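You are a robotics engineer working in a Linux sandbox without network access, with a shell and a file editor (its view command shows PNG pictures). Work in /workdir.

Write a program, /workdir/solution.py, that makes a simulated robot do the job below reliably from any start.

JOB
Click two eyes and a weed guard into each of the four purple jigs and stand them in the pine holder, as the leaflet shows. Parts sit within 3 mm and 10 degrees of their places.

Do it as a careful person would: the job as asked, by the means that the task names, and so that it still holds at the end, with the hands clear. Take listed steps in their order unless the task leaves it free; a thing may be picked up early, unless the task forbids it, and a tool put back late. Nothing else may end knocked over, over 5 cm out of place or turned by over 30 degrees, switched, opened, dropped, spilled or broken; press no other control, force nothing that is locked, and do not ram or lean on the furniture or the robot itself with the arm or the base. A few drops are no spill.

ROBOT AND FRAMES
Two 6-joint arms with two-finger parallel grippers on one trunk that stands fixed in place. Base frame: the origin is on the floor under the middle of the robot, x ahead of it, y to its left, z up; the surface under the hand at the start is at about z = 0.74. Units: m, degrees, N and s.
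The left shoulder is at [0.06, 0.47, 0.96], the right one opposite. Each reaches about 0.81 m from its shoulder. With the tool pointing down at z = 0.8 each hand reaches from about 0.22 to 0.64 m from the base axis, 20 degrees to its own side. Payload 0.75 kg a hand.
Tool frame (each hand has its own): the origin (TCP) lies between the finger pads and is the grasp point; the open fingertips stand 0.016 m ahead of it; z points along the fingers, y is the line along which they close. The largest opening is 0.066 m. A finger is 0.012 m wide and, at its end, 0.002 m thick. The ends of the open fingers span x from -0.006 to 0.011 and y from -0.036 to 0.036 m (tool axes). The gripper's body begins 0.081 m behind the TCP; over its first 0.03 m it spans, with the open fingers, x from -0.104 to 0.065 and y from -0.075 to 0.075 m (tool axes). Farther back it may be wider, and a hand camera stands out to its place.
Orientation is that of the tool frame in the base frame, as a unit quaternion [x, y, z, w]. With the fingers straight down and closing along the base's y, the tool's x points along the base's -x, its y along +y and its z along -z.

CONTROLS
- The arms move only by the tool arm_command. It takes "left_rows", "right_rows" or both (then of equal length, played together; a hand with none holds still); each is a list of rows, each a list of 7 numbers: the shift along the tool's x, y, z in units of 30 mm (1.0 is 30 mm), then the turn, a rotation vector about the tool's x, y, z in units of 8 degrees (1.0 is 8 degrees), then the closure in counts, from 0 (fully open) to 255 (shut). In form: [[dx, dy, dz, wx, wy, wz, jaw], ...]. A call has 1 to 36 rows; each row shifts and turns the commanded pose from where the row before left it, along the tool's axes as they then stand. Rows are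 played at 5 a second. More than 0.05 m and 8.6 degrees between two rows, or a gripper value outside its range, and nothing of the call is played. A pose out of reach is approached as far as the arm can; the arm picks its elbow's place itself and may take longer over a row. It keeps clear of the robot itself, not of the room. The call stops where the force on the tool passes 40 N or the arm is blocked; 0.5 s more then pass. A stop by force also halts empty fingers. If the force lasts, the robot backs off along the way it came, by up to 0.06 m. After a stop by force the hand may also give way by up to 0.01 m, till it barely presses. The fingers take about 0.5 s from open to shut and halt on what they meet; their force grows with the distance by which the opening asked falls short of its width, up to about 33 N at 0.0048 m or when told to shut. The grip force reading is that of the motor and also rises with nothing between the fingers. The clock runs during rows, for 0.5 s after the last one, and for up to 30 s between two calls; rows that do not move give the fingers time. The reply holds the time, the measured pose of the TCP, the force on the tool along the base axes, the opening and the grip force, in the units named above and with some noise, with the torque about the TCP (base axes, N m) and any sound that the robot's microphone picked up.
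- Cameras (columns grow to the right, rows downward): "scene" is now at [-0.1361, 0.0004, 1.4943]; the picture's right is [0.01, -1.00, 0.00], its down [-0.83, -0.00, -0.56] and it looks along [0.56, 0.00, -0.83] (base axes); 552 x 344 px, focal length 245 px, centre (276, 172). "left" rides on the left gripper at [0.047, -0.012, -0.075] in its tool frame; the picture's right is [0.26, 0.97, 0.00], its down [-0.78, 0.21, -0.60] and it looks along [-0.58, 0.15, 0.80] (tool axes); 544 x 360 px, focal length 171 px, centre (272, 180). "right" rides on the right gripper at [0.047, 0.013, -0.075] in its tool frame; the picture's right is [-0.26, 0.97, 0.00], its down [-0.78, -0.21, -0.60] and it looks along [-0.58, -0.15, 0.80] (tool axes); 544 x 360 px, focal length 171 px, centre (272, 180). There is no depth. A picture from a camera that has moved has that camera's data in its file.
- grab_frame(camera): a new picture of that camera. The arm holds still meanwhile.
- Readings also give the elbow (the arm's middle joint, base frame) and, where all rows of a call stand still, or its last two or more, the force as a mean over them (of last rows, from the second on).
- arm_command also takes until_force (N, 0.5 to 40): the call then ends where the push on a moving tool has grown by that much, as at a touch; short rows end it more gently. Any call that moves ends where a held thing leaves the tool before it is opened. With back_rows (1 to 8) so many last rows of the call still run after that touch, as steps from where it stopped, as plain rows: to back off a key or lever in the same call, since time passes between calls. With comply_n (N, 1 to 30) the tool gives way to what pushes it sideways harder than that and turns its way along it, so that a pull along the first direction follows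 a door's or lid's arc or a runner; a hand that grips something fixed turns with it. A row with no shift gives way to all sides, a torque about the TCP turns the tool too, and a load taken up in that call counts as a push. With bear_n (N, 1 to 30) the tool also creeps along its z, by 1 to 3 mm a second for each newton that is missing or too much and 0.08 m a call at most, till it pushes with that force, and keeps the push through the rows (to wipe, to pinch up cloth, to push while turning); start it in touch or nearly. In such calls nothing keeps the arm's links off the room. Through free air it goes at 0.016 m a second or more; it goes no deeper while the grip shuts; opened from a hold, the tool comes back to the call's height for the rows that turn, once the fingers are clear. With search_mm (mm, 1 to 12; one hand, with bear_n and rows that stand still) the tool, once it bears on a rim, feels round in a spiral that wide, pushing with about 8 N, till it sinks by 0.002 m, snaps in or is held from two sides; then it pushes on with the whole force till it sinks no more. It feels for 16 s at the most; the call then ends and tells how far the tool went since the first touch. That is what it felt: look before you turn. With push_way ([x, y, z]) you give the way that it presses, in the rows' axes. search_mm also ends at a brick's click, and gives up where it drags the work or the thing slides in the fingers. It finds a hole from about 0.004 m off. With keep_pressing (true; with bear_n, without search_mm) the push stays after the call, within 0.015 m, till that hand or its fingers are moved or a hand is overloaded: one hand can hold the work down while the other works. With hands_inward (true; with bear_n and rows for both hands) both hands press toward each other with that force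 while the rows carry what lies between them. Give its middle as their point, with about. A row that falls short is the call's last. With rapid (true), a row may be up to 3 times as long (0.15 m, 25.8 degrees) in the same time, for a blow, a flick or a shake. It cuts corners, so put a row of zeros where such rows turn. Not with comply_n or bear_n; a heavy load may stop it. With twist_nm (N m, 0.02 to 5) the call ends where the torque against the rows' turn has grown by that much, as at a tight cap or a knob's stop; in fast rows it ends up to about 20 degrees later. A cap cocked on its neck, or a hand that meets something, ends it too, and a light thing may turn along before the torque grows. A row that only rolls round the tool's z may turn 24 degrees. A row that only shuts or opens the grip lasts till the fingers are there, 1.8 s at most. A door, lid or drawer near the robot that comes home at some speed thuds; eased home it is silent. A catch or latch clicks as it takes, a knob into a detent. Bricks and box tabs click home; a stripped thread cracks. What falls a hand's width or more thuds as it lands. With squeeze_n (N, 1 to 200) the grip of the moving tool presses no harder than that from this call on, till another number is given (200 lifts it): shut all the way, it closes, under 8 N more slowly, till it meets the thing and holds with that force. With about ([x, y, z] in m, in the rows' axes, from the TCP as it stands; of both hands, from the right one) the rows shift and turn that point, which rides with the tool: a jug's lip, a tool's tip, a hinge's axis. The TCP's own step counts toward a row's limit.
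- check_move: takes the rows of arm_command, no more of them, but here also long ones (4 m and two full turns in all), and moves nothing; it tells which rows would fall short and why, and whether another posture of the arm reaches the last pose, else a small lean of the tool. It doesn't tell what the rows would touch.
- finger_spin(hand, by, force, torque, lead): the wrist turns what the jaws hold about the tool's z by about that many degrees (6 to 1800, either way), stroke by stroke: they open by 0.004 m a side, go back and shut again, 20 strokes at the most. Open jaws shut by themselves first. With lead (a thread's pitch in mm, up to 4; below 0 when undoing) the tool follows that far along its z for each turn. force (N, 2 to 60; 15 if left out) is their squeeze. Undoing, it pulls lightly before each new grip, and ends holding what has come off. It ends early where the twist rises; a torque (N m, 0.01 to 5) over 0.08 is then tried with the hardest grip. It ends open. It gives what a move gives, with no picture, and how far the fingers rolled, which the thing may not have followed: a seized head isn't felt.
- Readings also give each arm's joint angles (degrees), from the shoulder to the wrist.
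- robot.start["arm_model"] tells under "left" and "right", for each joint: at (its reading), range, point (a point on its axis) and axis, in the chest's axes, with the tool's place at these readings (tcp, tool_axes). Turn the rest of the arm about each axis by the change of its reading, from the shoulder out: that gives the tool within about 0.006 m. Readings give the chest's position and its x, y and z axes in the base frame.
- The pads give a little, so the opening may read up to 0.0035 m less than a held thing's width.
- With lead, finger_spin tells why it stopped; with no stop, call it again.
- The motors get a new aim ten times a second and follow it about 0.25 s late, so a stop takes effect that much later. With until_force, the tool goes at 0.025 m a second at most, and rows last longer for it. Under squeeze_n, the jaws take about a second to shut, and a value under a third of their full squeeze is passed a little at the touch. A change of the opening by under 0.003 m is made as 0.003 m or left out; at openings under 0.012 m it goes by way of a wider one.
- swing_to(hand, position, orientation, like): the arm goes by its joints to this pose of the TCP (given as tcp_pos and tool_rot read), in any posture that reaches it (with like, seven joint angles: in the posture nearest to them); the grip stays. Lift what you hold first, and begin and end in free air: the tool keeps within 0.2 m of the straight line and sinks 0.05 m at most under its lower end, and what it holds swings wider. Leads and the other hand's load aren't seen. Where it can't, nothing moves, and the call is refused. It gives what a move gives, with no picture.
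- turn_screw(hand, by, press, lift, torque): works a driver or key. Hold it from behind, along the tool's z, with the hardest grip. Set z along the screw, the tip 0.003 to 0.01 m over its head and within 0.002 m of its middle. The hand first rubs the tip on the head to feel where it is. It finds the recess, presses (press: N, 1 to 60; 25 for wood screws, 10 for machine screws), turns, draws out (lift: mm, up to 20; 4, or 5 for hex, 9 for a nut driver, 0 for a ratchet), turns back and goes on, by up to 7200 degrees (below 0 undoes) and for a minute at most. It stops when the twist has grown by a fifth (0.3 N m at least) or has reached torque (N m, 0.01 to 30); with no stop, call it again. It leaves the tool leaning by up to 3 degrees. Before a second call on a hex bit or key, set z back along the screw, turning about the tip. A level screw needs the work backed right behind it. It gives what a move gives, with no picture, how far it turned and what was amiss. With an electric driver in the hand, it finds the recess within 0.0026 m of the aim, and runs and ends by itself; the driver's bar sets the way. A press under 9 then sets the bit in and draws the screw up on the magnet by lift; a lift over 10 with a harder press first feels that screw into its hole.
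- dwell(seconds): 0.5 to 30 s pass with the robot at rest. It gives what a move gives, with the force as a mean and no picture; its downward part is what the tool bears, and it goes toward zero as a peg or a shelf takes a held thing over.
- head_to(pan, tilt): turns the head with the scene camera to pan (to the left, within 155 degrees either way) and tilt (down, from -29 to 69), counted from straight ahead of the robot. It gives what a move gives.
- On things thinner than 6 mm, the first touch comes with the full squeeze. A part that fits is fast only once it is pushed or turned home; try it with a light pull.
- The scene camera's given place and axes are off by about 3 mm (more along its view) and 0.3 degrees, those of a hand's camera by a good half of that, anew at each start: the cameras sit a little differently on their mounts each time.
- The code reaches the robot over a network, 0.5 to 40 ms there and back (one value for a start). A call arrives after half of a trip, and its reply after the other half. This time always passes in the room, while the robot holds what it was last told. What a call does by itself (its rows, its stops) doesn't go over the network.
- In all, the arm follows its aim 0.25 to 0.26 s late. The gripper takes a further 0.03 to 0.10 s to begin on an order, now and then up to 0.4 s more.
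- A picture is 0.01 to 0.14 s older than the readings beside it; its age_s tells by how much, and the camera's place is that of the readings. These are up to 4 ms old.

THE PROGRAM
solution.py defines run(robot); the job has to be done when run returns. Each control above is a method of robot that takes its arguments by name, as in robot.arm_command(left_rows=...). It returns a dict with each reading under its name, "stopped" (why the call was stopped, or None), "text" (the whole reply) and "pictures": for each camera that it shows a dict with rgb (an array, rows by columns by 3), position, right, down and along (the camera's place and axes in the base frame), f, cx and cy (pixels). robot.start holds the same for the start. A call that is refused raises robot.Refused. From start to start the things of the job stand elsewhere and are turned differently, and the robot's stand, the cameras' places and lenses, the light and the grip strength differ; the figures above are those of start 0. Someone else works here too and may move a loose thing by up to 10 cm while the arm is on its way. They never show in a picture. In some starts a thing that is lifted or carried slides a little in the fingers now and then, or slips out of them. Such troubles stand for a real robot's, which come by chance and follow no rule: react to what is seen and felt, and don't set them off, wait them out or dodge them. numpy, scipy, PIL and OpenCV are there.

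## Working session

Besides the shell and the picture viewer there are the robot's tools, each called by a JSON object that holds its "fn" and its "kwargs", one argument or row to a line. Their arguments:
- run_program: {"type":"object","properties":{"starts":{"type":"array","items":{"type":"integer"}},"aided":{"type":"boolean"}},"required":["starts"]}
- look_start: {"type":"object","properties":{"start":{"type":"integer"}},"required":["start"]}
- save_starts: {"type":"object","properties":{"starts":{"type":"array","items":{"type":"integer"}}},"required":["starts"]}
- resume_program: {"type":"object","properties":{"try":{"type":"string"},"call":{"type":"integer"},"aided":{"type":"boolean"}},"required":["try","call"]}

Start 0 reads:
time: 0.0
left_tcp_pos: [0.3503, 0.0491, 0.9583]
left_tool_rot: [0.001, 1.0, 0.006, -0.004]
left_ft_force: [0.1, -0.5, 0.0]
left_moment: [0.04, 0.03, -0.01]
left_width: 0.0659
left_grip_force: 0.1
left_joint angles: [55.4, 33.4, 0.0, 60.3, 0.0, 87.1, 55.3]
left_elbow: [0.182, 0.2931, 1.178]
right_tcp_pos: [0.4121, -0.2906, 1.0209]
right_tool_rot: [-0.001, 1.0, -0.002, -0.005]
right_ft_force: [0.7, 0.1, 0.8]
right_moment: [-0.03, 0.08, 0.03]
right_width: 0.0659
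right_grip_force: 0.0
right_joint angles: [26.9, 7.6, 0.0, 87.9, 0.1, 85.1, 26.8]
right_elbow: [0.1481, -0.4251, 1.2499]
chest position: [-0.0, -0.0001, 0.96]
chest axes: [[1.0, 0.0, 0.0], [0.0, 1.0, 0.0], [0.0, 0.0, 1.0]]
head pan, tilt: [0.3, 56.1]
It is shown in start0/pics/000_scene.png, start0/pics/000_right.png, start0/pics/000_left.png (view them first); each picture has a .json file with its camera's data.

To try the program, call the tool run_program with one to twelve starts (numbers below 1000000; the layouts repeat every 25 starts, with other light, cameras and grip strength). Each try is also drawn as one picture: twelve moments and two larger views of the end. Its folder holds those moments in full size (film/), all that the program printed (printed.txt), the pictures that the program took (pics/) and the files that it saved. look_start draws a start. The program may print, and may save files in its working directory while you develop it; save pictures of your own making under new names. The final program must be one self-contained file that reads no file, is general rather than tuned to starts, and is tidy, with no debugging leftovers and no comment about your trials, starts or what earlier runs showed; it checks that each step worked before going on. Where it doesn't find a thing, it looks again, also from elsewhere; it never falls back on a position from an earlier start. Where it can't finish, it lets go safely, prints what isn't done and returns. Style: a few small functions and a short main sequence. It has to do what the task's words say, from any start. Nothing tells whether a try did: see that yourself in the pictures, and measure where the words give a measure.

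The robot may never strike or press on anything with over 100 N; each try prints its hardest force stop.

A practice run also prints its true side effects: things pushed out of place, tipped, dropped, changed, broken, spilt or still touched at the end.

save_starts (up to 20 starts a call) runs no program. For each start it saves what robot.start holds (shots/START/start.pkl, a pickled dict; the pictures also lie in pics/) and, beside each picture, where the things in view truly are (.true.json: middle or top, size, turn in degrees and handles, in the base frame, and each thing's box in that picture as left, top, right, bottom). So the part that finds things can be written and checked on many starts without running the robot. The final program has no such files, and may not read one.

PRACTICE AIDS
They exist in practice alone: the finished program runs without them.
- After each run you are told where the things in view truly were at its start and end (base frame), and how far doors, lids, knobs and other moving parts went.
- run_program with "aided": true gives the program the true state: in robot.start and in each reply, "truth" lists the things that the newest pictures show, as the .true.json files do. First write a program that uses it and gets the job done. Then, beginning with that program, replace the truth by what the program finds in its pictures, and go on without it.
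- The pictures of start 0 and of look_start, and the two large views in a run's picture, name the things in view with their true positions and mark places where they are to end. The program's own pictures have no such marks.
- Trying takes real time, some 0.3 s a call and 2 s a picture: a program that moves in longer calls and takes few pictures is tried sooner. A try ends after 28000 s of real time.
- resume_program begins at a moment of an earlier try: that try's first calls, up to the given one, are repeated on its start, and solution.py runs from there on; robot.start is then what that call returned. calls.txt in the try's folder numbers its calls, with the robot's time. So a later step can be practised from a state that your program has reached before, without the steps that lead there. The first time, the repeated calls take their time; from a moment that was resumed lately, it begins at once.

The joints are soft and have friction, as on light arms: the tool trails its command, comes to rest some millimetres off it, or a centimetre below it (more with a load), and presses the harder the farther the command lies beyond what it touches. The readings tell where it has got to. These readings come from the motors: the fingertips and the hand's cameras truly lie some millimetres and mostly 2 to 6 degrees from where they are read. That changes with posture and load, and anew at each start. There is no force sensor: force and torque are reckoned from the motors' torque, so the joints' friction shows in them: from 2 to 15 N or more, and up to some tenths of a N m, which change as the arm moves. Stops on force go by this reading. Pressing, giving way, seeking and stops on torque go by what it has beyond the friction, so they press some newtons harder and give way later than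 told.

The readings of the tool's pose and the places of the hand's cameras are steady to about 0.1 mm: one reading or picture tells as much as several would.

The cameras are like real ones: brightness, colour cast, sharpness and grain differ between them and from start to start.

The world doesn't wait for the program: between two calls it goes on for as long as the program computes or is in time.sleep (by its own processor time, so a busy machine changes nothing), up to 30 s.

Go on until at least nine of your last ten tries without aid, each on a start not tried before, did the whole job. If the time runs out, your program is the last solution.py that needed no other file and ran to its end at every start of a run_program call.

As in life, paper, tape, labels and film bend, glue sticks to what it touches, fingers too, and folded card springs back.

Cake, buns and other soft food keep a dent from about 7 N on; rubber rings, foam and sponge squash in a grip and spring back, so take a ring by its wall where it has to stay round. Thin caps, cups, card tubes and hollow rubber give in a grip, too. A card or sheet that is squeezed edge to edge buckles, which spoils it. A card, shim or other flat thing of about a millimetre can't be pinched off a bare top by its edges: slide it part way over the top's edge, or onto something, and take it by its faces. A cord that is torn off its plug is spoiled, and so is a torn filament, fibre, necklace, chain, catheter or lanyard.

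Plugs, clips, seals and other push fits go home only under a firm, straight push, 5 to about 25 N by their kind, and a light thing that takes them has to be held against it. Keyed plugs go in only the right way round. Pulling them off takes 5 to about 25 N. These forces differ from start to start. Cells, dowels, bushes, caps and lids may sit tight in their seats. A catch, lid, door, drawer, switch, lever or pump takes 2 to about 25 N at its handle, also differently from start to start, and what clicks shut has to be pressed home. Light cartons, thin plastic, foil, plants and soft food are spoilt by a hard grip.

```bash
cd /workdir; ls -laR . | head -60; cat start0/pics/*.json; nproc; free -g; python3 --version
```

```text
.:
total 16
drwxr-xr-x  4 agent agent 4096 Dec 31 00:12 .
drwxr-xr-x 22 root  root  4096 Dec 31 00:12 ..
drwxr-xr-x  2 agent agent 4096 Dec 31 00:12 pics
drwxr-xr-x  3 agent agent 4096 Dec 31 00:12 start0

./pics:
total 8
drwxr-xr-x 2 agent agent 4096 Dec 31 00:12 .
drwxr-xr-x 4 agent agent 4096 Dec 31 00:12 ..

./start0:
total 12
drwxr-xr-x 3 agent agent 4096 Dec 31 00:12 .
drwxr-xr-x 4 agent agent 4096 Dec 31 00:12 ..
drwxr-xr-x 2 agent agent 4096 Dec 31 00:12 pics

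./start0/pics:
total 820
drwxr-xr-x 2 agent agent   4096 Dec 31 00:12 .
drwxr-xr-x 3 agent agent   4096 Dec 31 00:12 ..
-rw-r--r-- 1 agent agent    196 Jan  1  1970 000_left.json
-rw-r--r-- 1 agent agent 242380 Jan  1  1970 000_left.png
-rw-r--r-- 1 agent agent    200 Jan  1  1970 000_right.json
-rw-r--r-- 1 agent agent 314695 Jan  1  1970 000_right.png
-rw-r--r-- 1 agent agent    196 Jan  1  1970 000_scene.json
-rw-r--r-- 1 agent agent 254903 Jan  1  1970 000_scene.png
{"position": [0.3037, 0.0366, 1.034], "right": [-0.2547, 0.9669, 0.014], "down": [0.7811, 0.1971, 0.5924], "along": [0.5701, 0.1619, -0.8055], "f": 171.4, "cx": 272.0, "cy": 180.0, "age_s": 0.068}{"position": [0.3649, -0.2794, 1.0977], "right": [0.2546, 0.9671, -0.0064], "down": [0.7825, -0.2021, 0.5889], "along": [0.5682, -0.155, -0.8082], "f": 171.4, "cx": 272.0, "cy": 180.0, "age_s": 0.088}{"position": [-0.1361, 0.0004, 1.4943], "right": [0.0056, -1.0, 0.0], "down": [-0.8299, -0.0046, -0.5579], "along": [0.5579, 0.0031, -0.8299], "f": 245.3, "cx": 276.0, "cy": 172.0, "age_s": 0.085}2
               total        used        free      shared  buff/cache   available
Mem:               3           0           3           0           0           3
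Swap:              0           0           0
Python 3.13.15
```

View /workdir/start0/pics/000_scene.png

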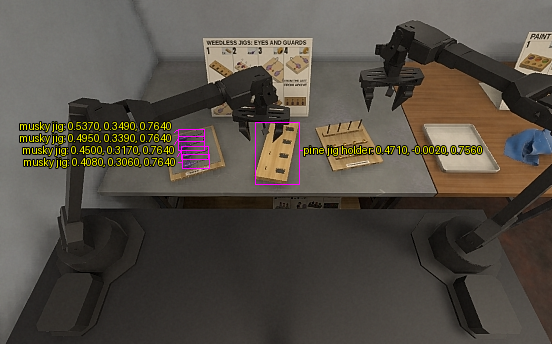

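View /workdir/start0/pics/000_right.png

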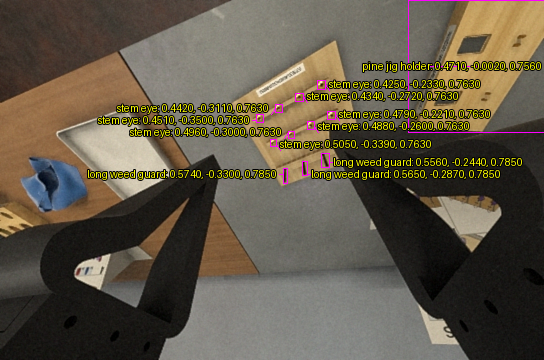

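View /workdir/start0/pics/000_left.png

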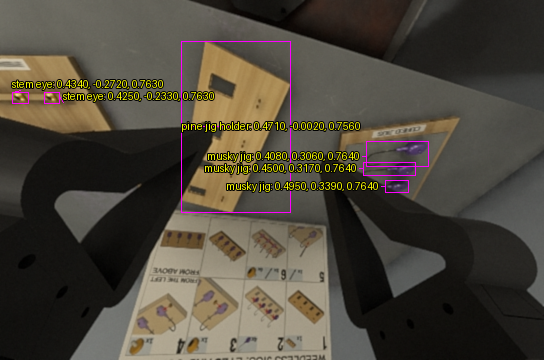

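{"fn": "save_starts", "kwargs": {
  "starts": [0,1,2,3,4,5,6,7,8,9,10,11,12,13,14,15,16,17,18,19]
}}

```text
shots/0: start.pkl, pics/000_scene.true.json, pics/000_right.true.json, pics/000_left.true.json
shots/1: start.pkl, pics/000_scene.true.json, pics/000_right.true.json, pics/000_left.true.json
shots/2: start.pkl, pics/000_scene.true.json, pics/000_right.true.json, pics/000_left.true.json
shots/3: start.pkl, pics/000_scene.true.json, pics/000_right.true.json, pics/000_left.true.json
shots/4: start.pkl, pics/000_scene.true.json, pics/000_right.true.json, pics/000_left.true.json
shots/5: start.pkl, pics/000_scene.true.json, pics/000_right.true.json, pics/000_left.true.json
shots/6: start.pkl, pics/000_scene.true.json, pics/000_right.true.json, pics/000_left.true.json
shots/7: start.pkl, pics/000_scene.true.json, pics/000_right.true.json, pics/000_left.true.json
shots/8: start.pkl, pics/000_scene.true.json, pics/000_right.true.json, pics/000_left.true.json
shots/9: start.pkl, pics/000_scene.true.json, pics/000_right.true.json, pics/000_left.true.json
shots/10: start.pkl, pics/000_scene.true.json, pics/000_right.true.json, pics/000_left.true.json
shots/11: start.pkl, pics/000_scene.true.json, pics/000_right.true.json, pics/000_left.true.json
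shots/12: start.pkl, pics/000_scene.true.json, pics/000_right.true.json, pics/000_left.true.json
shots/13: start.pkl, pics/000_scene.true.json, pics/000_right.true.json, pics/000_left.true.json
shots/14: start.pkl, pics/000_scene.true.json, pics/000_right.true.json, pics/000_left.true.json
shots/15: start.pkl, pics/000_scene.true.json, pics/000_right.true.json, pics/000_left.true.json
shots/16: start.pkl, pics/000_scene.true.json, pics/000_right.true.json, pics/000_left.true.json
shots/17: start.pkl, pics/000_scene.true.json, pics/000_right.true.json, pics/000_left.true.json
shots/18: start.pkl, pics/000_scene.true.json, pics/000_right.true.json, pics/000_left.true.json
shots/19: start.pkl, pics/000_scene.true.json, pics/000_right.true.json, pics/000_left.true.json
```

{"fn": "look_start", "kwargs": {
  "start": 1
}}

```text
time: 0.0
left_tcp_pos: [0.2891, 0.0265, 1.0493]
left_tool_rot: [0.0, 1.0, 0.006, -0.003]
left_ft_force: [0.4, 0.2, 0.4]
left_moment: [0.05, 0.0, 0.0]
left_width: 0.0659
left_grip_force: 0.1
left_joint angles: [62.7, 31.9, 0.0, 45.4, 0.0, 103.5, 62.6]
left_elbow: [0.1562, 0.2841, 1.183]
right_tcp_pos: [0.446, -0.3854, 1.012]
right_tool_rot: [-0.001, 1.0, -0.001, -0.005]
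right_ft_force: [-0.4, 1.0, 0.7]
right_moment: [0.04, 0.02, -0.01]
right_width: 0.0659
right_grip_force: 0.0
right_joint angles: [12.3, 7.8, 0.0, 89.4, 0.1, 83.5, 12.2]
right_elbow: [0.1571, -0.449, 1.2489]
chest position: [-0.0001, -0.0001, 0.9601]
chest axes: [[1.0, 0.0, 0.0], [0.0, 1.0, 0.0], [0.0, 0.0, 1.0]]
head pan, tilt: [11.1, 42.1]
pictures: runs/002_start1/pics/000_scene.png, runs/002_start1/pics/000_right.png, runs/002_start1/pics/000_left.png
```

```bash
cd /workdir; ls -R runs shots/0; for f in shots/0/pics/*.true.json; do echo $f; cat $f; echo; done; python3 -c "
import pickle
d=pickle.load(open('shots/0/start.pkl','rb'))
for k,v in d.items():
    if k!='pictures': print(k,':',v)
for k,v in d['pictures'].items():
    print(k,{a:(b if a!='rgb' else b.shape) for a,b in v.items()})
"; pip list 2>/dev/null
```

```text
runs:
002_start1

runs/002_start1:
pics

runs/002_start1/pics:
000_left.json
000_left.png
000_right.json
000_right.png
000_scene.json
000_scene.png

shots/0:
pics
start.pkl

shots/0/pics:
000_left.json
000_left.png
000_left.true.json
000_right.json
000_right.png
000_right.true.json
000_scene.json
000_scene.png
000_scene.true.json
shots/0/pics/000_left.true.json
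{"time_s": 0.0, "things": [{"name": "pine jig holder", "centre": [0.471, -0.002, 0.756], "size": [0.29, 0.115, 0.032], "yaw": -11.0, "tilt": 0, "foot_top_z": [0.74, 0.772], "box": [181, 41, 290, 212]}, {"name": "musky jig", "centre": [0.408, 0.306, 0.764], "size": [0.104, 0.019, 0.038], "yaw": -68.0, "tilt": 90, "foot_top_z": [0.755, 0.774], "box": [366, 141, 428, 166]}, {"name": "musky jig", "centre": [0.45, 0.317, 0.764], "size": [0.104, 0.019, 0.038], "yaw": -73.0, "tilt": 90, "foot_top_z": [0.755, 0.774], "box": [363, 162, 415, 175]}, {"name": "musky jig", "centre": [0.495, 0.339, 0.764], "size": [0.104, 0.019, 0.038], "yaw": -66.0, "tilt": 90, "foot_top_z": [0.755, 0.774], "box": [385, 180, 408, 192]}, {"name": "musky jig", "centre": [0.537, 0.349, 0.764], "size": [0.104, 0.019, 0.038], "yaw": -71.0, "tilt": 90, "foot_top_z": [0.755, 0.774]}, {"name": "stem eye", "centre": [0.425, -0.233, 0.763], "size": [0.013, 0.013, 0.011], "yaw": -78.0, "tilt": 0, "foot_top_z": [0.758, 0.769], "box": [44, 92, 59, 103]}, {"name": "stem eye", "centre": [0.479, -0.221, 0.763], "size": [0.013, 0.013, 0.011], "yaw": -78.0, "tilt": 0, "foot_top_z": [0.758, 0.769]}, {"name": "stem eye", "centre": [0.434, -0.272, 0.763], "size": [0.013, 0.013, 0.011], "yaw": -78.0, "tilt": 0, "foot_top_z": [0.758, 0.769], "box": [12, 92, 28, 103]}, {"name": "stem eye", "centre": [0.488, -0.26, 0.763], "size": [0.013, 0.013, 0.011], "yaw": -78.0, "tilt": 0, "foot_top_z": [0.758, 0.769]}, {"name": "long weed guard", "centre": [0.556, -0.244, 0.785], "size": [0.007, 0.007, 0.054], "yaw": -78.0, "tilt": 0, "foot_top_z": [0.758, 0.812]}, {"name": "stem eye", "centre": [0.442, -0.311, 0.763], "size": [0.013, 0.013, 0.011], "yaw": -78.0, "tilt": 0, "foot_top_z": [0.758, 0.769]}, {"name": "stem eye", "centre":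 [0.496, -0.3, 0.763], "size": [0.013, 0.013, 0.011], "yaw": -78.0, "tilt": 0, "foot_top_z": [0.758, 0.769]}, {"name": "long weed guard", "centre": [0.565, -0.287, 0.785], "size": [0.007, 0.007, 0.054], "yaw": -78.0, "tilt": 0, "foot_top_z": [0.758, 0.812]}, {"name": "stem eye", "centre": [0.451, -0.35, 0.763], "size": [0.013, 0.013, 0.011], "yaw": -78.0, "tilt": 0, "foot_top_z": [0.758, 0.769]}, {"name": "stem eye", "centre": [0.505, -0.339, 0.763], "size": [0.013, 0.013, 0.011], "yaw": -78.0, "tilt": 0, "foot_top_z": [0.758, 0.769]}, {"name": "long weed guard", "centre": [0.574, -0.33, 0.785], "size": [0.007, 0.007, 0.054], "yaw": -78.0, "tilt": 0, "foot_top_z": [0.758, 0.812]}]}
shots/0/pics/000_right.true.json
{"time_s": 0.0, "things": [{"name": "pine jig holder", "centre": [0.471, -0.002, 0.756], "size": [0.29, 0.115, 0.032], "yaw": -11.0, "tilt": 0, "foot_top_z": [0.74, 0.772], "box": [408, 0, 544, 132]}, {"name": "musky jig", "centre": [0.408, 0.306, 0.764], "size": [0.104, 0.019, 0.038], "yaw": -68.0, "tilt": 90, "foot_top_z": [0.755, 0.774]}, {"name": "musky jig", "centre": [0.45, 0.317, 0.764], "size": [0.104, 0.019, 0.038], "yaw": -73.0, "tilt": 90, "foot_top_z": [0.755, 0.774]}, {"name": "musky jig", "centre": [0.495, 0.339, 0.764], "size": [0.104, 0.019, 0.038], "yaw": -66.0, "tilt": 90, "foot_top_z": [0.755, 0.774]}, {"name": "musky jig", "centre": [0.537, 0.349, 0.764], "size": [0.104, 0.019, 0.038], "yaw": -71.0, "tilt": 90, "foot_top_z": [0.755, 0.774]}, {"name": "stem eye", "centre": [0.425, -0.233, 0.763], "size": [0.013, 0.013, 0.011], "yaw": -78.0, "tilt": 0, "foot_top_z": [0.758, 0.769], "box": [317, 80, 325, 89]}, {"name": "stem eye", "centre": [0.479, -0.221, 0.763], "size": [0.013, 0.013, 0.011], "yaw": -78.0, "tilt": 0, "foot_top_z": [0.758, 0.769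], "box": [327, 111, 335, 119]}, {"name": "stem eye", "centre": [0.434, -0.272, 0.763], "size": [0.013, 0.013, 0.011], "yaw": -78.0, "tilt": 0, "foot_top_z": [0.758, 0.769], "box": [295, 93, 303, 101]}, {"name": "stem eye", "centre": [0.488, -0.26, 0.763], "size": [0.013, 0.013, 0.011], "yaw": -78.0, "tilt": 0, "foot_top_z": [0.758, 0.769], "box": [307, 121, 314, 129]}, {"name": "long weed guard", "centre": [0.556, -0.244, 0.785], "size": [0.007, 0.007, 0.054], "yaw": -78.0, "tilt": 0, "foot_top_z": [0.758, 0.812], "box": [321, 153, 329, 167]}, {"name": "stem eye", "centre": [0.442, -0.311, 0.763], "size": [0.013, 0.013, 0.011], "yaw": -78.0, "tilt": 0, "foot_top_z": [0.758, 0.769], "box": [275, 104, 282, 112]}, {"name": "stem eye", "centre": [0.496, -0.3, 0.763], "size": [0.013, 0.013, 0.011], "yaw": -78.0, "tilt": 0, "foot_top_z": [0.758, 0.769], "box": [288, 131, 294, 138]}, {"name": "long weed guard", "centre": [0.565, -0.287, 0.785], "size": [0.007, 0.007, 0.054], "yaw": -78.0, "tilt": 0, "foot_top_z": [0.758, 0.812], "box": [302, 161, 307, 175]}, {"name": "stem eye", "centre": [0.451, -0.35, 0.763], "size": [0.013, 0.013, 0.011], "yaw": -78.0, "tilt": 0, "foot_top_z": [0.758, 0.769], "box": [256, 114, 263, 122]}, {"name": "stem eye", "centre": [0.505, -0.339, 0.763], "size": [0.013, 0.013, 0.011], "yaw": -78.0, "tilt": 0, "foot_top_z": [0.758, 0.769], "box": [270, 139, 276, 146]}, {"name": "long weed guard", "centre": [0.574, -0.33, 0.785], "size": [0.007, 0.007, 0.054], "yaw": -78.0, "tilt": 0, "foot_top_z": [0.758, 0.812], "box": [283, 168, 287, 183]}]}
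shots/0/pics/000_scene.true.json
{"time_s": 0.0, "things": [{"name": "pine jig holder", "centre": [0.471, -0.002, 0.756], "size": [0.29, 0.115, 0.032], "yaw": -11.0, "tilt": 0, "foot_top_z": [0.74, 0.772], "box": [255, 122, 299, 184]}, {"name": "musky jig", "centre": [0.408, 0.306, 0.764], "size": [0.104, 0.019, 0.038], "yaw": -68.0, "tilt": 90, "foot_top_z": [0.755, 0.774], "box": [182, 154, 209, 168]}, {"name": "musky jig", "centre": [0.45, 0.317, 0.764], "size": [0.104, 0.019, 0.038], "yaw": -73.0, "tilt": 90, "foot_top_z": [0.755, 0.774], "box": [181, 146, 208, 159]}, {"name": "musky jig", "centre": [0.495, 0.339, 0.764], "size": [0.104, 0.019, 0.038], "yaw": -66.0, "tilt": 90, "foot_top_z": [0.755, 0.774], "box": [178, 136, 204, 150]}, {"name": "musky jig", "centre": [0.537, 0.349, 0.764], "size": [0.104, 0.019, 0.038], "yaw": -71.0, "tilt": 90, "foot_top_z": [0.755, 0.774], "box": [178, 129, 204, 141]}, {"name": "stem eye", "centre": [0.425, -0.233, 0.763], "size": [0.013, 0.013, 0.011], "yaw": -78.0, "tilt": 0, "foot_top_z": [0.758, 0.769]}, {"name": "stem eye", "centre": [0.479, -0.221, 0.763], "size": [0.013, 0.013, 0.011], "yaw": -78.0, "tilt": 0, "foot_top_z": [0.758, 0.769]}, {"name": "stem eye", "centre": [0.434, -0.272, 0.763], "size": [0.013, 0.013, 0.011], "yaw": -78.0, "tilt": 0, "foot_top_z": [0.758, 0.769]}, {"name": "stem eye", "centre": [0.488, -0.26, 0.763], "size": [0.013, 0.013, 0.011], "yaw": -78.0, "tilt": 0, "foot_top_z": [0.758, 0.769]}, {"name": "long weed guard", "centre": [0.556, -0.244, 0.785], "size": [0.007, 0.007, 0.054], "yaw": -78.0, "tilt": 0, "foot_top_z": [0.758, 0.812]}, {"name": "stem eye", "centre": [0.442, -0.311, 0.763], "size": [0.013, 0.013, 0.011], "yaw": -78.0, "tilt": 0, "foot_top_z": [0.758, 0.769]}, {"name": "stem eye",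 "centre": [0.496, -0.3, 0.763], "size": [0.013, 0.013, 0.011], "yaw": -78.0, "tilt": 0, "foot_top_z": [0.758, 0.769]}, {"name": "long weed guard", "centre": [0.565, -0.287, 0.785], "size": [0.007, 0.007, 0.054], "yaw": -78.0, "tilt": 0, "foot_top_z": [0.758, 0.812]}, {"name": "stem eye", "centre": [0.451, -0.35, 0.763], "size": [0.013, 0.013, 0.011], "yaw": -78.0, "tilt": 0, "foot_top_z": [0.758, 0.769]}, {"name": "stem eye", "centre": [0.505, -0.339, 0.763], "size": [0.013, 0.013, 0.011], "yaw": -78.0, "tilt": 0, "foot_top_z": [0.758, 0.769]}, {"name": "long weed guard", "centre": [0.574, -0.33, 0.785], "size": [0.007, 0.007, 0.054], "yaw": -78.0, "tilt": 0, "foot_top_z": [0.758, 0.812]}]}
stopped : None
text : time: 0.0
left_tcp_pos: [0.3503, 0.0491, 0.9583]
left_tool_rot: [0.001, 1.0, 0.006, -0.004]
left_ft_force: [0.1, -0.5, 0.0]
left_moment: [0.04, 0.03, -0.01]
left_width: 0.0659
left_grip_force: 0.1
left_joint angles: [55.4, 33.4, 0.0, 60.3, 0.0, 87.1, 55.3]
left_elbow: [0.182, 0.2931, 1.178]
right_tcp_pos: [0.4121, -0.2906, 1.0209]
right_tool_rot: [-0.001, 1.0, -0.002, -0.005]
right_ft_force: [0.7, 0.1, 0.8]
right_moment: [-0.03, 0.08, 0.03]
right_width: 0.0659
right_grip_force: 0.0
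right_joint angles: [26.9, 7.6, 0.0, 87.9, 0.1, 85.1, 26.8]
right_elbow: [0.1481, -0.4251, 1.2499]
chest position: [-0.0, -0.0001, 0.96]
chest axes: [[1.0, 0.0, 0.0], [0.0, 1.0, 0.0], [0.0, 0.0, 1.0]]
head pan, tilt: [0.3, 56.1]
time : 0.0
left_tcp_pos : [0.3503, 0.0491, 0.9583]
left_tool_rot : [0.001, 1.0, 0.006, -0.004]
left_ft_force : [0.1, -0.5, 0.0]
left_moment : [0.04, 0.03, -0.01]
left_width : 0.0659
left_grip_force : 0.1
left_joint angles : [55.4, 33.4, 0.0, 60.3, 0.0, 87.1, 55.3]
left_elbow : [0.182, 0.2931, 1.178]
right_tcp_pos : [0.4121, -0.2906, 1.0209]
right_tool_rot : [-0.001, 1.0, -0.002, -0.005]
right_ft_force : [0.7, 0.1, 0.8]
right_moment : [-0.03, 0.08, 0.03]
right_width : 0.0659
right_grip_force : 0.0
right_joint angles : [26.9, 7.6, 0.0, 87.9, 0.1, 85.1, 26.8]
right_elbow : [0.1481, -0.4251, 1.2499]
chest position : [-0.0, -0.0001, 0.96]
chest axes : [[1.0, 0.0, 0.0], [0.0, 1.0, 0.0], [0.0, 0.0, 1.0]]
head pan, tilt : [0.3, 56.1]
arm_model : {'left': {'at': [55.4, 33.42, 0.0, 60.34, 0.02, 87.11, 55.29], 'range': [[-175.0, 175.0], [-104.0, 70.0], [0.0, 0.0], [2.0, 178.0], [-175.0, 175.0], [-105.0, 126.0], [-175.0, 175.0]], 'point': [[0.06, 0.47, -0.048], [0.06, 0.47, 0.0], [0.06, 0.47, 0.0], [0.1821, 0.2931, 0.2176], [0.2954, 0.1288, 0.2045], [0.3521, 0.0467, 0.1979], [0.3511, 0.048, 0.0932]], 'axis': [[0.0, 0.0, -1.0], [0.8231, 0.5679, 0.0], [0.0, 0.0, 0.0], [0.8231, 0.5679, 0.0], [-0.5667, 0.8213, 0.0656], [0.8231, 0.5679, -0.0003], [0.0089, -0.0124, 0.9999]], 'slides': [False, False, False, False, False, False, False], 'tcp': [0.3504, 0.0491, -0.0018], 'tool_axes': [[-1.0, 0.001, 0.0081], [0.0011, 0.9999, 0.0123], [-0.0081, 0.0124, -0.9999]]}, 'right': {'at': [26.93, 7.59, 0.0, 87.93, 0.1, 85.13, 26.76], 'range': [[-175.0, 175.0], [-104.0, 70.0], [0.0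, 0.0], [2.0, 178.0], [-175.0, 175.0], [-105.0, 126.0], [-175.0, 175.0]], 'point': [[0.06, -0.47, -0.0481], [0.06, -0.47, 0.0], [0.06, -0.47, 0.0], [0.1479, -0.4253, 0.2895], [0.3254, -0.3352, 0.2703], [0.4142, -0.2901, 0.2607], [0.413, -0.2905, 0.1559]], 'axis': [[0.0, 0.0, 1.0], [-0.4529, 0.8916, 0.0], [0.0, 0.0, 0.0], [-0.4529, 0.8916, 0.0], [0.8874, 0.4508, -0.0962], [-0.4527, 0.8917, 0.0018], [-0.0109, -0.0036, -0.9999]], 'slides': [False, False, False, False, False, False, False], 'tcp': [0.4121, -0.2908, 0.0609], 'tool_axes': [[-0.9999, -0.0019, 0.0101], [-0.002, 1.0, -0.0035], [-0.0101, -0.0036, -0.9999]]}}
scene {'position': array([-1.3610e-01,  4.0000e-04,  1.4943e+00]), 'right': array([ 0.0056, -1.    ,  0.    ]), 'down': array([-0.8299, -0.0046, -0.5579]), 'along': array([ 0.5579,  0.0031, -0.8299]), 'f': 245.3, 'cx': 276.0, 'cy': 172.0, 'age_s': 0.085, 'rgb': (344, 552, 3)}
right {'position': array([ 0.3649, -0.2794,  1.0977]), 'right': array([ 0.2546,  0.9671, -0.0064]), 'down': array([ 0.7825, -0.2021,  0.5889]), 'along': array([ 0.5682, -0.155 , -0.8082]), 'f': 171.4, 'cx': 272.0, 'cy': 180.0, 'age_s': 0.088, 'rgb': (360, 544, 3)}
left {'position': array([0.3037, 0.0366, 1.034 ]), 'right': array([-0.2547,  0.9669,  0.014 ]), 'down': array([0.7811, 0.1971, 0.5924]), 'along': array([ 0.5701,  0.1619, -0.8055]), 'f': 171.4, 'cx': 272.0, 'cy': 180.0, 'age_s': 0.068, 'rgb': (360, 544, 3)}
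```

View /workdir/runs/002_start1/pics/000_scene.png

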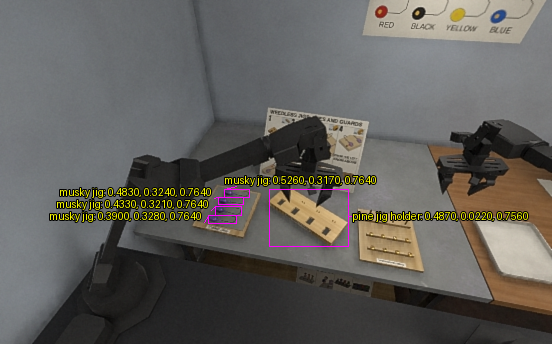

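View /workdir/runs/002_start1/pics/000_left.png

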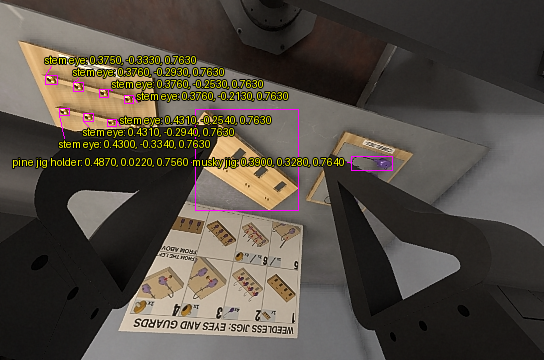

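```bash
cd /workdir; cat > lay.py <<'E'
import json,glob,pickle,sys
import numpy as np
for s in range(25):
    try: d=pickle.load(open(f'shots/{s}/start.pkl','rb'))
    except: continue
    th={}
    for f in glob.glob(f'shots/{s}/pics/*.true.json'):
        for t in json.load(open(f))['things']:
            th[(t['name'],tuple(t['centre']))]=t
    print('---',s,'L',d['left_tcp_pos'],'R',d['right_tcp_pos'],d['head pan, tilt'],d['chest position'], [ (k,round(v['f'],1)) for k,v in d['pictures'].items()])
    names=sorted(set(k[0] for k in th))
    for n in names:
        l=[t for k,t in th.items() if k[0]==n]
        if n=='musky jig': print(n,[(t['centre'][:2],t['yaw'],t['tilt']) for t in l], l[0]['centre'][2])
        else: print(n,len(l),np.round(np.mean([t['centre'] for t in l],0),3),l[0]['yaw'],l[0]['size'])
E
python3 lay.py
python3 -c "
from PIL import Image
ims=[Image.open(f'shots/{s}/pics/000_scene.png') for s in range(12)]
W=Image.new('RGB',(552*3,344*4))
for i,m in enumerate(ims): W.paste(m,((i%3)*552,(i//3)*344))
W.save('pics/sc.png')
"
```

```text
--- 0 L [0.3503, 0.0491, 0.9583] R [0.4121, -0.2906, 1.0209] [0.3, 56.1] [-0.0, -0.0001, 0.96] [('scene', 245.3), ('right', 171.4), ('left', 171.4)]
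long weed guard 3 [ 0.565 -0.287  0.785] -78.0 [0.007, 0.007, 0.054]
musky jig [([0.408, 0.306], -68.0, 90), ([0.45, 0.317], -73.0, 90), ([0.495, 0.339], -66.0, 90), ([0.537, 0.349], -71.0, 90)] 0.764
pine jig holder 1 [ 0.471 -0.002  0.756] -11.0 [0.29, 0.115, 0.032]
stem eye 8 [ 0.465 -0.286  0.763] -78.0 [0.013, 0.013, 0.011]
--- 1 L [0.2891, 0.0265, 1.0493] R [0.446, -0.3854, 1.012] [11.1, 42.1] [-0.0001, -0.0001, 0.9601] [('scene', 246.8), ('right', 171.4), ('left', 171.4)]
long weed guard 3 [ 0.501 -0.253  0.785] -91.0 [0.007, 0.007, 0.054]
musky jig [([0.39, 0.328], -91.0, 90), ([0.433, 0.321], -96.0, 90), ([0.483, 0.324], -89.0, 90), ([0.526, 0.317], -94.0, 90)] 0.764
pine jig holder 1 [0.487 0.022 0.756] -119.0 [0.29, 0.115, 0.032]
stem eye 8 [ 0.403 -0.273  0.763] -91.0 [0.013, 0.013, 0.011]
--- 2 L [0.335, 0.1157, 1.0133] R [0.3175, -0.1562, 1.0698] [-2.1, 52.9] [0.0, 0.0002, 0.96] [('scene', 266.4), ('right', 171.4), ('left', 171.4)]
long weed guard 3 [ 0.491 -0.17   0.785] -95.0 [0.007, 0.007, 0.054]
musky jig [([0.361, 0.357], -52.0, 90), ([0.399, 0.379], -57.0, 90), ([0.436, 0.412], -50.0, 90), ([0.474, 0.434], -55.0, 90)] 0.764
pine jig holder 1 [0.433 0.147 0.756] -179.0 [0.29, 0.115, 0.032]
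stem eye 8 [ 0.392 -0.183  0.763] -95.0 [0.013, 0.013, 0.011]
--- 3 L [0.2758, 0.0908, 1.0791] R [0.3374, -0.2478, 1.075] [-10.9, 60.6] [0.0001, 0.0001, 0.9598] [('scene', 219.4), ('right', 171.4), ('left', 171.4)]
eye and guard board 1 [ 0.462 -0.26   0.752] -111.0 [0.2, 0.22, 0.024]
long weed guard 3 [ 0.515 -0.289  0.785] -111.0 [0.007, 0.007, 0.054]
musky jig [([0.412, 0.337], -80.0, 90), ([0.455, 0.338], -85.0, 90), ([0.504, 0.35], -78.0, 90), ([0.548, 0.351], -83.0, 90)] 0.764
pine jig holder 1 [0.477 0.034 0.756] 42.0 [0.29, 0.115, 0.032]
stem eye 7 [ 0.42  -0.253  0.763] -111.0 [0.013, 0.013, 0.011]
--- 4 L [0.3297, 0.13, 1.0553] R [0.3696, -0.1961, 1.0212] [11.7, 58.1] [0.0001, -0.0, 0.96] [('scene', 233.3), ('right', 171.4), ('left', 171.4)]
long weed guard 3 [ 0.528 -0.159  0.785] -95.0 [0.007, 0.007, 0.054]
musky jig [([0.422, 0.431], -102.0, 90), ([0.463, 0.416], -107.0, 90), ([0.513, 0.409], -100.0, 90), ([0.554, 0.394], -105.0, 90)] 0.764
pine jig holder 1 [0.457 0.102 0.756] 51.0 [0.29, 0.115, 0.032]
stem eye 8 [ 0.429 -0.171  0.763] -95.0 [0.013, 0.013, 0.011]
--- 5 L [0.3209, 0.1507, 1.0452] R [0.3185, -0.7255, 1.0274] [-6.5, 55.8] [0.0, -0.0001, 0.9599] [('scene', 252.5), ('right', 171.4), ('left', 171.4)]
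musky jig [([0.534, 0.373], -67.0, 90), ([0.576, 0.384], -72.0, 90), ([0.621, 0.407], -65.0, 90), ([0.663, 0.417], -70.0, 90)] 0.764
pine jig holder 1 [0.582 0.08  0.756] -169.0 [0.29, 0.115, 0.032]
towel tray 1 [ 0.585 -0.657  0.751] -90.0 [0.205, 0.235, 0.022]
--- 6 L [0.3374, 0.1077, 1.0307] R [0.3679, -0.2752, 0.9956] [13.0, 53.7] [-0.0001, 0.0001, 0.96] [('scene', 253.7), ('right', 171.4), ('left', 171.4)]
long weed guard 3 [ 0.595 -0.258  0.785] -84.0 [0.007, 0.007, 0.054]
musky jig [([0.473, 0.377], -112.0, 90), ([0.51, 0.355], -117.0, 90), ([0.558, 0.339], -110.0, 90), ([0.595, 0.317], -115.0, 90)] 0.764
pine jig holder 1 [0.611 0.048 0.756] 77.0 [0.29, 0.115, 0.032]
stem eye 8 [ 0.5   -0.29   0.763] -84.0 [0.013, 0.013, 0.011]
--- 7 L [0.345, 0.0816, 1.022] R [0.3492, -0.2306, 1.0366] [-9.3, 52.3] [-0.0001, -0.0002, 0.9601] [('scene', 234.3), ('right', 171.4), ('left', 171.4)]
long weed guard 3 [ 0.573 -0.253  0.785] -83.0 [0.007, 0.007, 0.054]
musky jig [([0.43, 0.292], -99.0, 90), ([0.472, 0.28], -104.0, 90), ([0.521, 0.275], -97.0, 90), ([0.563, 0.262], -102.0, 90)] 0.764
pine jig holder 1 [ 0.525 -0.017  0.756] -167.0 [0.29, 0.115, 0.032]
stem eye 8 [ 0.477 -0.272  0.763] -83.0 [0.013, 0.013, 0.011]
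--- 8 L [0.3148, 0.1628, 1.0442] R [0.3316, -0.1256, 1.0269] [9.4, 41.8] [-0.0, 0.0001, 0.9599] [('scene', 215.6), ('right', 171.4), ('left', 171.4)]
long weed guard 3 [ 0.5   -0.154  0.785] -87.0 [0.007, 0.007, 0.054]
musky jig [([0.374, 0.438], -99.0, 90), ([0.416, 0.425], -104.0, 90), ([0.466, 0.42], -97.0, 90), ([0.507, 0.407], -102.0, 90)] 0.764
pine jig holder 1 [0.536 0.112 0.756] 78.0 [0.29, 0.115, 0.032]
stem eye 8 [ 0.404 -0.181  0.763] -87.0 [0.013, 0.013, 0.011]
--- 9 L [0.3206, 0.1525, 1.0607] R [0.3712, -0.1927, 1.0241] [18.7, 47.8] [0.0001, 0.0, 0.9599] [('scene', 210.9), ('right', 171.4), ('left', 171.4)]
long weed guard 3 [ 0.559 -0.181  0.785] -101.0 [0.007, 0.007, 0.054]
musky jig [([0.483, 0.436], -89.0, 90), ([0.527, 0.431], -94.0, 90), ([0.576, 0.435], -87.0, 90), ([0.62, 0.43], -92.0, 90)] 0.764
pine jig holder 1 [0.519 0.068 0.756] 12.0 [0.29, 0.115, 0.032]
stem eye 8 [ 0.459 -0.184  0.763] -101.0 [0.013, 0.013, 0.011]
--- 10 L [0.3481, 0.0639, 0.9966] R [0.4768, -0.3415, 0.9849] [6.9, 49.6] [0.0001, 0.0, 0.96] [('scene', 243.2), ('right', 171.4), ('left', 171.4)]
long weed guard 3 [ 0.557 -0.275  0.785] -92.0 [0.007, 0.007, 0.054]
musky jig [([0.51, 0.395], -88.0, 90), ([0.553, 0.391], -93.0, 90), ([0.603, 0.396], -86.0, 90), ([0.646, 0.392], -91.0, 90)] 0.764
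pine jig holder 1 [0.526 0.011 0.756] 126.0 [0.29, 0.115, 0.032]
stem eye 8 [ 0.46  -0.264  0.763] -92.0 [0.013, 0.013, 0.011]
--- 11 L [0.2842, 0.0597, 1.0702] R [0.369, -0.1975, 1.028] [14.8, 50.9] [0.0, 0.0001, 0.9598] [('scene', 263.8), ('right', 171.4), ('left', 171.4)]
eye and guard board 1 [ 0.507 -0.262  0.752] -100.0 [0.2, 0.22, 0.024]
long weed guard 4 [ 0.566 -0.273  0.785] -100.0 [0.007, 0.007, 0.054]
musky jig [([0.466, 0.399], -108.0, 90), ([0.506, 0.38], -113.0, 90), ([0.554, 0.368], -106.0, 90), ([0.593, 0.349], -111.0, 90)] 0.764
pine jig holder 1 [0.571 0.056 0.756] 81.0 [0.29, 0.115, 0.032]
stem eye 4 [ 0.443 -0.251  0.763] -100.0 [0.013, 0.013, 0.011]
--- 12 L [0.2775, 0.0851, 1.0553] R [0.3372, -0.2469, 1.0368] [14.0, 60.6] [-0.0, -0.0001, 0.9601] [('scene', 264.0), ('right', 171.4), ('left', 171.4)]
long weed guard 3 [ 0.497 -0.213  0.785] -73.0 [0.007, 0.007, 0.054]
musky jig [([0.431, 0.373], -80.0, 90), ([0.474, 0.374], -85.0, 90), ([0.523, 0.386], -78.0, 90), ([0.566, 0.387], -83.0, 90)] 0.764
pine jig holder 1 [0.467 0.049 0.756] 34.0 [0.29, 0.115, 0.032]
stem eye 8 [ 0.411 -0.263  0.763] -73.0 [0.013, 0.013, 0.011]
--- 13 L [0.2837, 0.0627, 1.0858] R [0.3512, -0.226, 1.0794] [7.2, 56.1] [-0.0, 0.0, 0.96] [('scene', 239.2), ('right', 171.4), ('left', 171.4)]
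eye and guard board 1 [ 0.492 -0.254  0.752] -83.0 [0.2, 0.22, 0.024]
long weed guard 3 [ 0.549 -0.225  0.785] -83.0 [0.007, 0.007, 0.054]
musky jig [([0.476, 0.337], -79.0, 90), ([0.519, 0.338], -84.0, 90), ([0.568, 0.351], -77.0, 90), ([0.611, 0.352], -82.0, 90)] 0.764
pine jig holder 1 [0.52  0.021 0.756] 150.0 [0.29, 0.115, 0.032]
stem eye 4 [ 0.428 -0.262  0.763] -83.0 [0.013, 0.013, 0.011]
--- 14 L [0.3316, 0.1234, 1.0397] R [0.3706, -0.1934, 1.0117] [-0.6, 44.2] [-0.0001, -0.0001, 0.96] [('scene', 245.9), ('right', 171.4), ('left', 171.4)]
long weed guard 4 [ 0.555 -0.238  0.785] -83.0 [0.007, 0.007, 0.054]
musky jig [([0.453, 0.376], -95.0, 90), ([0.495, 0.367], -100.0, 90), ([0.545, 0.366], -93.0, 90), ([0.588, 0.356], -98.0, 90)] 0.764
pine jig holder 1 [0.548 0.063 0.756] -83.0 [0.29, 0.115, 0.032]
stem eye 7 [ 0.454 -0.243  0.763] -83.0 [0.013, 0.013, 0.011]
--- 15 L [0.3411, 0.0971, 1.031] R [0.3938, -0.3087, 0.9971] [7.4, 48.0] [-0.0, 0.0002, 0.9598] [('scene', 266.3), ('right', 171.4), ('left', 171.4)]
eye and guard board 1 [ 0.524 -0.257  0.752] -94.0 [0.2, 0.22, 0.024]
jig board 1 [0.53  0.325 0.747] -103.0 [0.2, 0.22, 0.015]
long weed guard 3 [ 0.582 -0.283  0.785] -94.0 [0.007, 0.007, 0.054]
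musky jig [([0.471, 0.338], -101.0, 90), ([0.512, 0.324], -106.0, 90), ([0.561, 0.317], -99.0, 90), ([0.603, 0.303], -104.0, 90)] 0.764
pine jig holder 1 [0.581 0.031 0.756] -99.0 [0.29, 0.115, 0.032]
stem eye 6 [ 0.476 -0.268  0.763] -94.0 [0.013, 0.013, 0.011]
--- 16 L [0.3407, 0.0971, 0.9975] R [0.3572, -0.2171, 0.9962] [9.7, 62.2] [-0.0, -0.0, 0.9599] [('scene', 254.8), ('right', 171.4), ('left', 171.4)]
long weed guard 3 [ 0.433 -0.22   0.785] -94.0 [0.007, 0.007, 0.054]
musky jig [([0.327, 0.377], -83.0, 90), ([0.37, 0.376], -88.0, 90), ([0.42, 0.385], -81.0, 90), ([0.463, 0.384], -86.0, 90)] 0.764
pine jig holder 1 [0.384 0.069 0.756] -58.0 [0.29, 0.115, 0.032]
stem eye 8 [ 0.335 -0.236  0.763] -94.0 [0.013, 0.013, 0.011]
--- 17 L [0.3489, 0.0616, 1.0178] R [0.3803, -0.3226, 1.0142] [15.6, 59.4] [0.0001, 0.0002, 0.9601] [('scene', 243.0), ('right', 171.4), ('left', 171.4)]
long weed guard 3 [ 0.537 -0.274  0.785] -68.0 [0.007, 0.007, 0.054]
musky jig [([0.434, 0.343], -70.0, 90), ([0.477, 0.351], -75.0, 90), ([0.523, 0.371], -68.0, 90), ([0.566, 0.379], -73.0, 90)] 0.764
pine jig holder 1 [ 0.473 -0.028  0.756] 163.0 [0.29, 0.115, 0.032]
stem eye 8 [ 0.438 -0.291  0.763] -68.0 [0.013, 0.013, 0.011]
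--- 18 L [0.3379, 0.1055, 1.0216] R [0.4016, -0.2778, 1.0566] [-3.7, 50.2] [0.0001, 0.0, 0.96] [('scene', 262.3), ('right', 171.4), ('left', 171.4)]
eye and guard board 1 [ 0.548 -0.278  0.752] -62.0 [0.2, 0.22, 0.024]
jig board 1 [0.54  0.347 0.747] -102.0 [0.2, 0.22, 0.015]
long weed guard 4 [ 0.601 -0.249  0.785] -62.0 [0.007, 0.007, 0.054]
musky jig [([0.48, 0.359], -100.0, 90), ([0.522, 0.345], -105.0, 90), ([0.571, 0.34], -98.0, 90), ([0.613, 0.326], -103.0, 90)] 0.764
pine jig holder 1 [0.522 0.027 0.756] -159.0 [0.29, 0.115, 0.032]
stem eye 4 [ 0.489 -0.276  0.763] -62.0 [0.013, 0.013, 0.011]
--- 19 L [0.2686, 0.1098, 1.0759] R [0.3259, -0.1377, 0.9946] [-1.0, 54.6] [-0.0001, 0.0002, 0.9601] [('scene', 244.7), ('right', 171.4), ('left', 171.4)]
long weed guard 3 [ 0.467 -0.166  0.785] -103.0 [0.007, 0.007, 0.054]
musky jig [([0.355, 0.42], -70.0, 90), ([0.398, 0.429], -75.0, 90), ([0.444, 0.449], -68.0, 90), ([0.487, 0.458], -73.0, 90)] 0.764
pine jig holder 1 [0.427 0.103 0.756] 23.0 [0.29, 0.115, 0.032]
stem eye 8 [ 0.367 -0.166  0.763] -103.0 [0.013, 0.013, 0.011]
```

{"fn": "save_starts", "kwargs": {
  "starts": [20,21,22,23,24]
}}

```text
shots/20: start.pkl, pics/000_scene.true.json, pics/000_right.true.json, pics/000_left.true.json
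shots/21: start.pkl, pics/000_scene.true.json, pics/000_right.true.json, pics/000_left.true.json
shots/22: start.pkl, pics/000_scene.true.json, pics/000_right.true.json, pics/000_left.true.json
shots/23: start.pkl, pics/000_scene.true.json, pics/000_right.true.json, pics/000_left.true.json
shots/24: start.pkl, pics/000_scene.true.json, pics/000_right.true.json, pics/000_left.true.json
```

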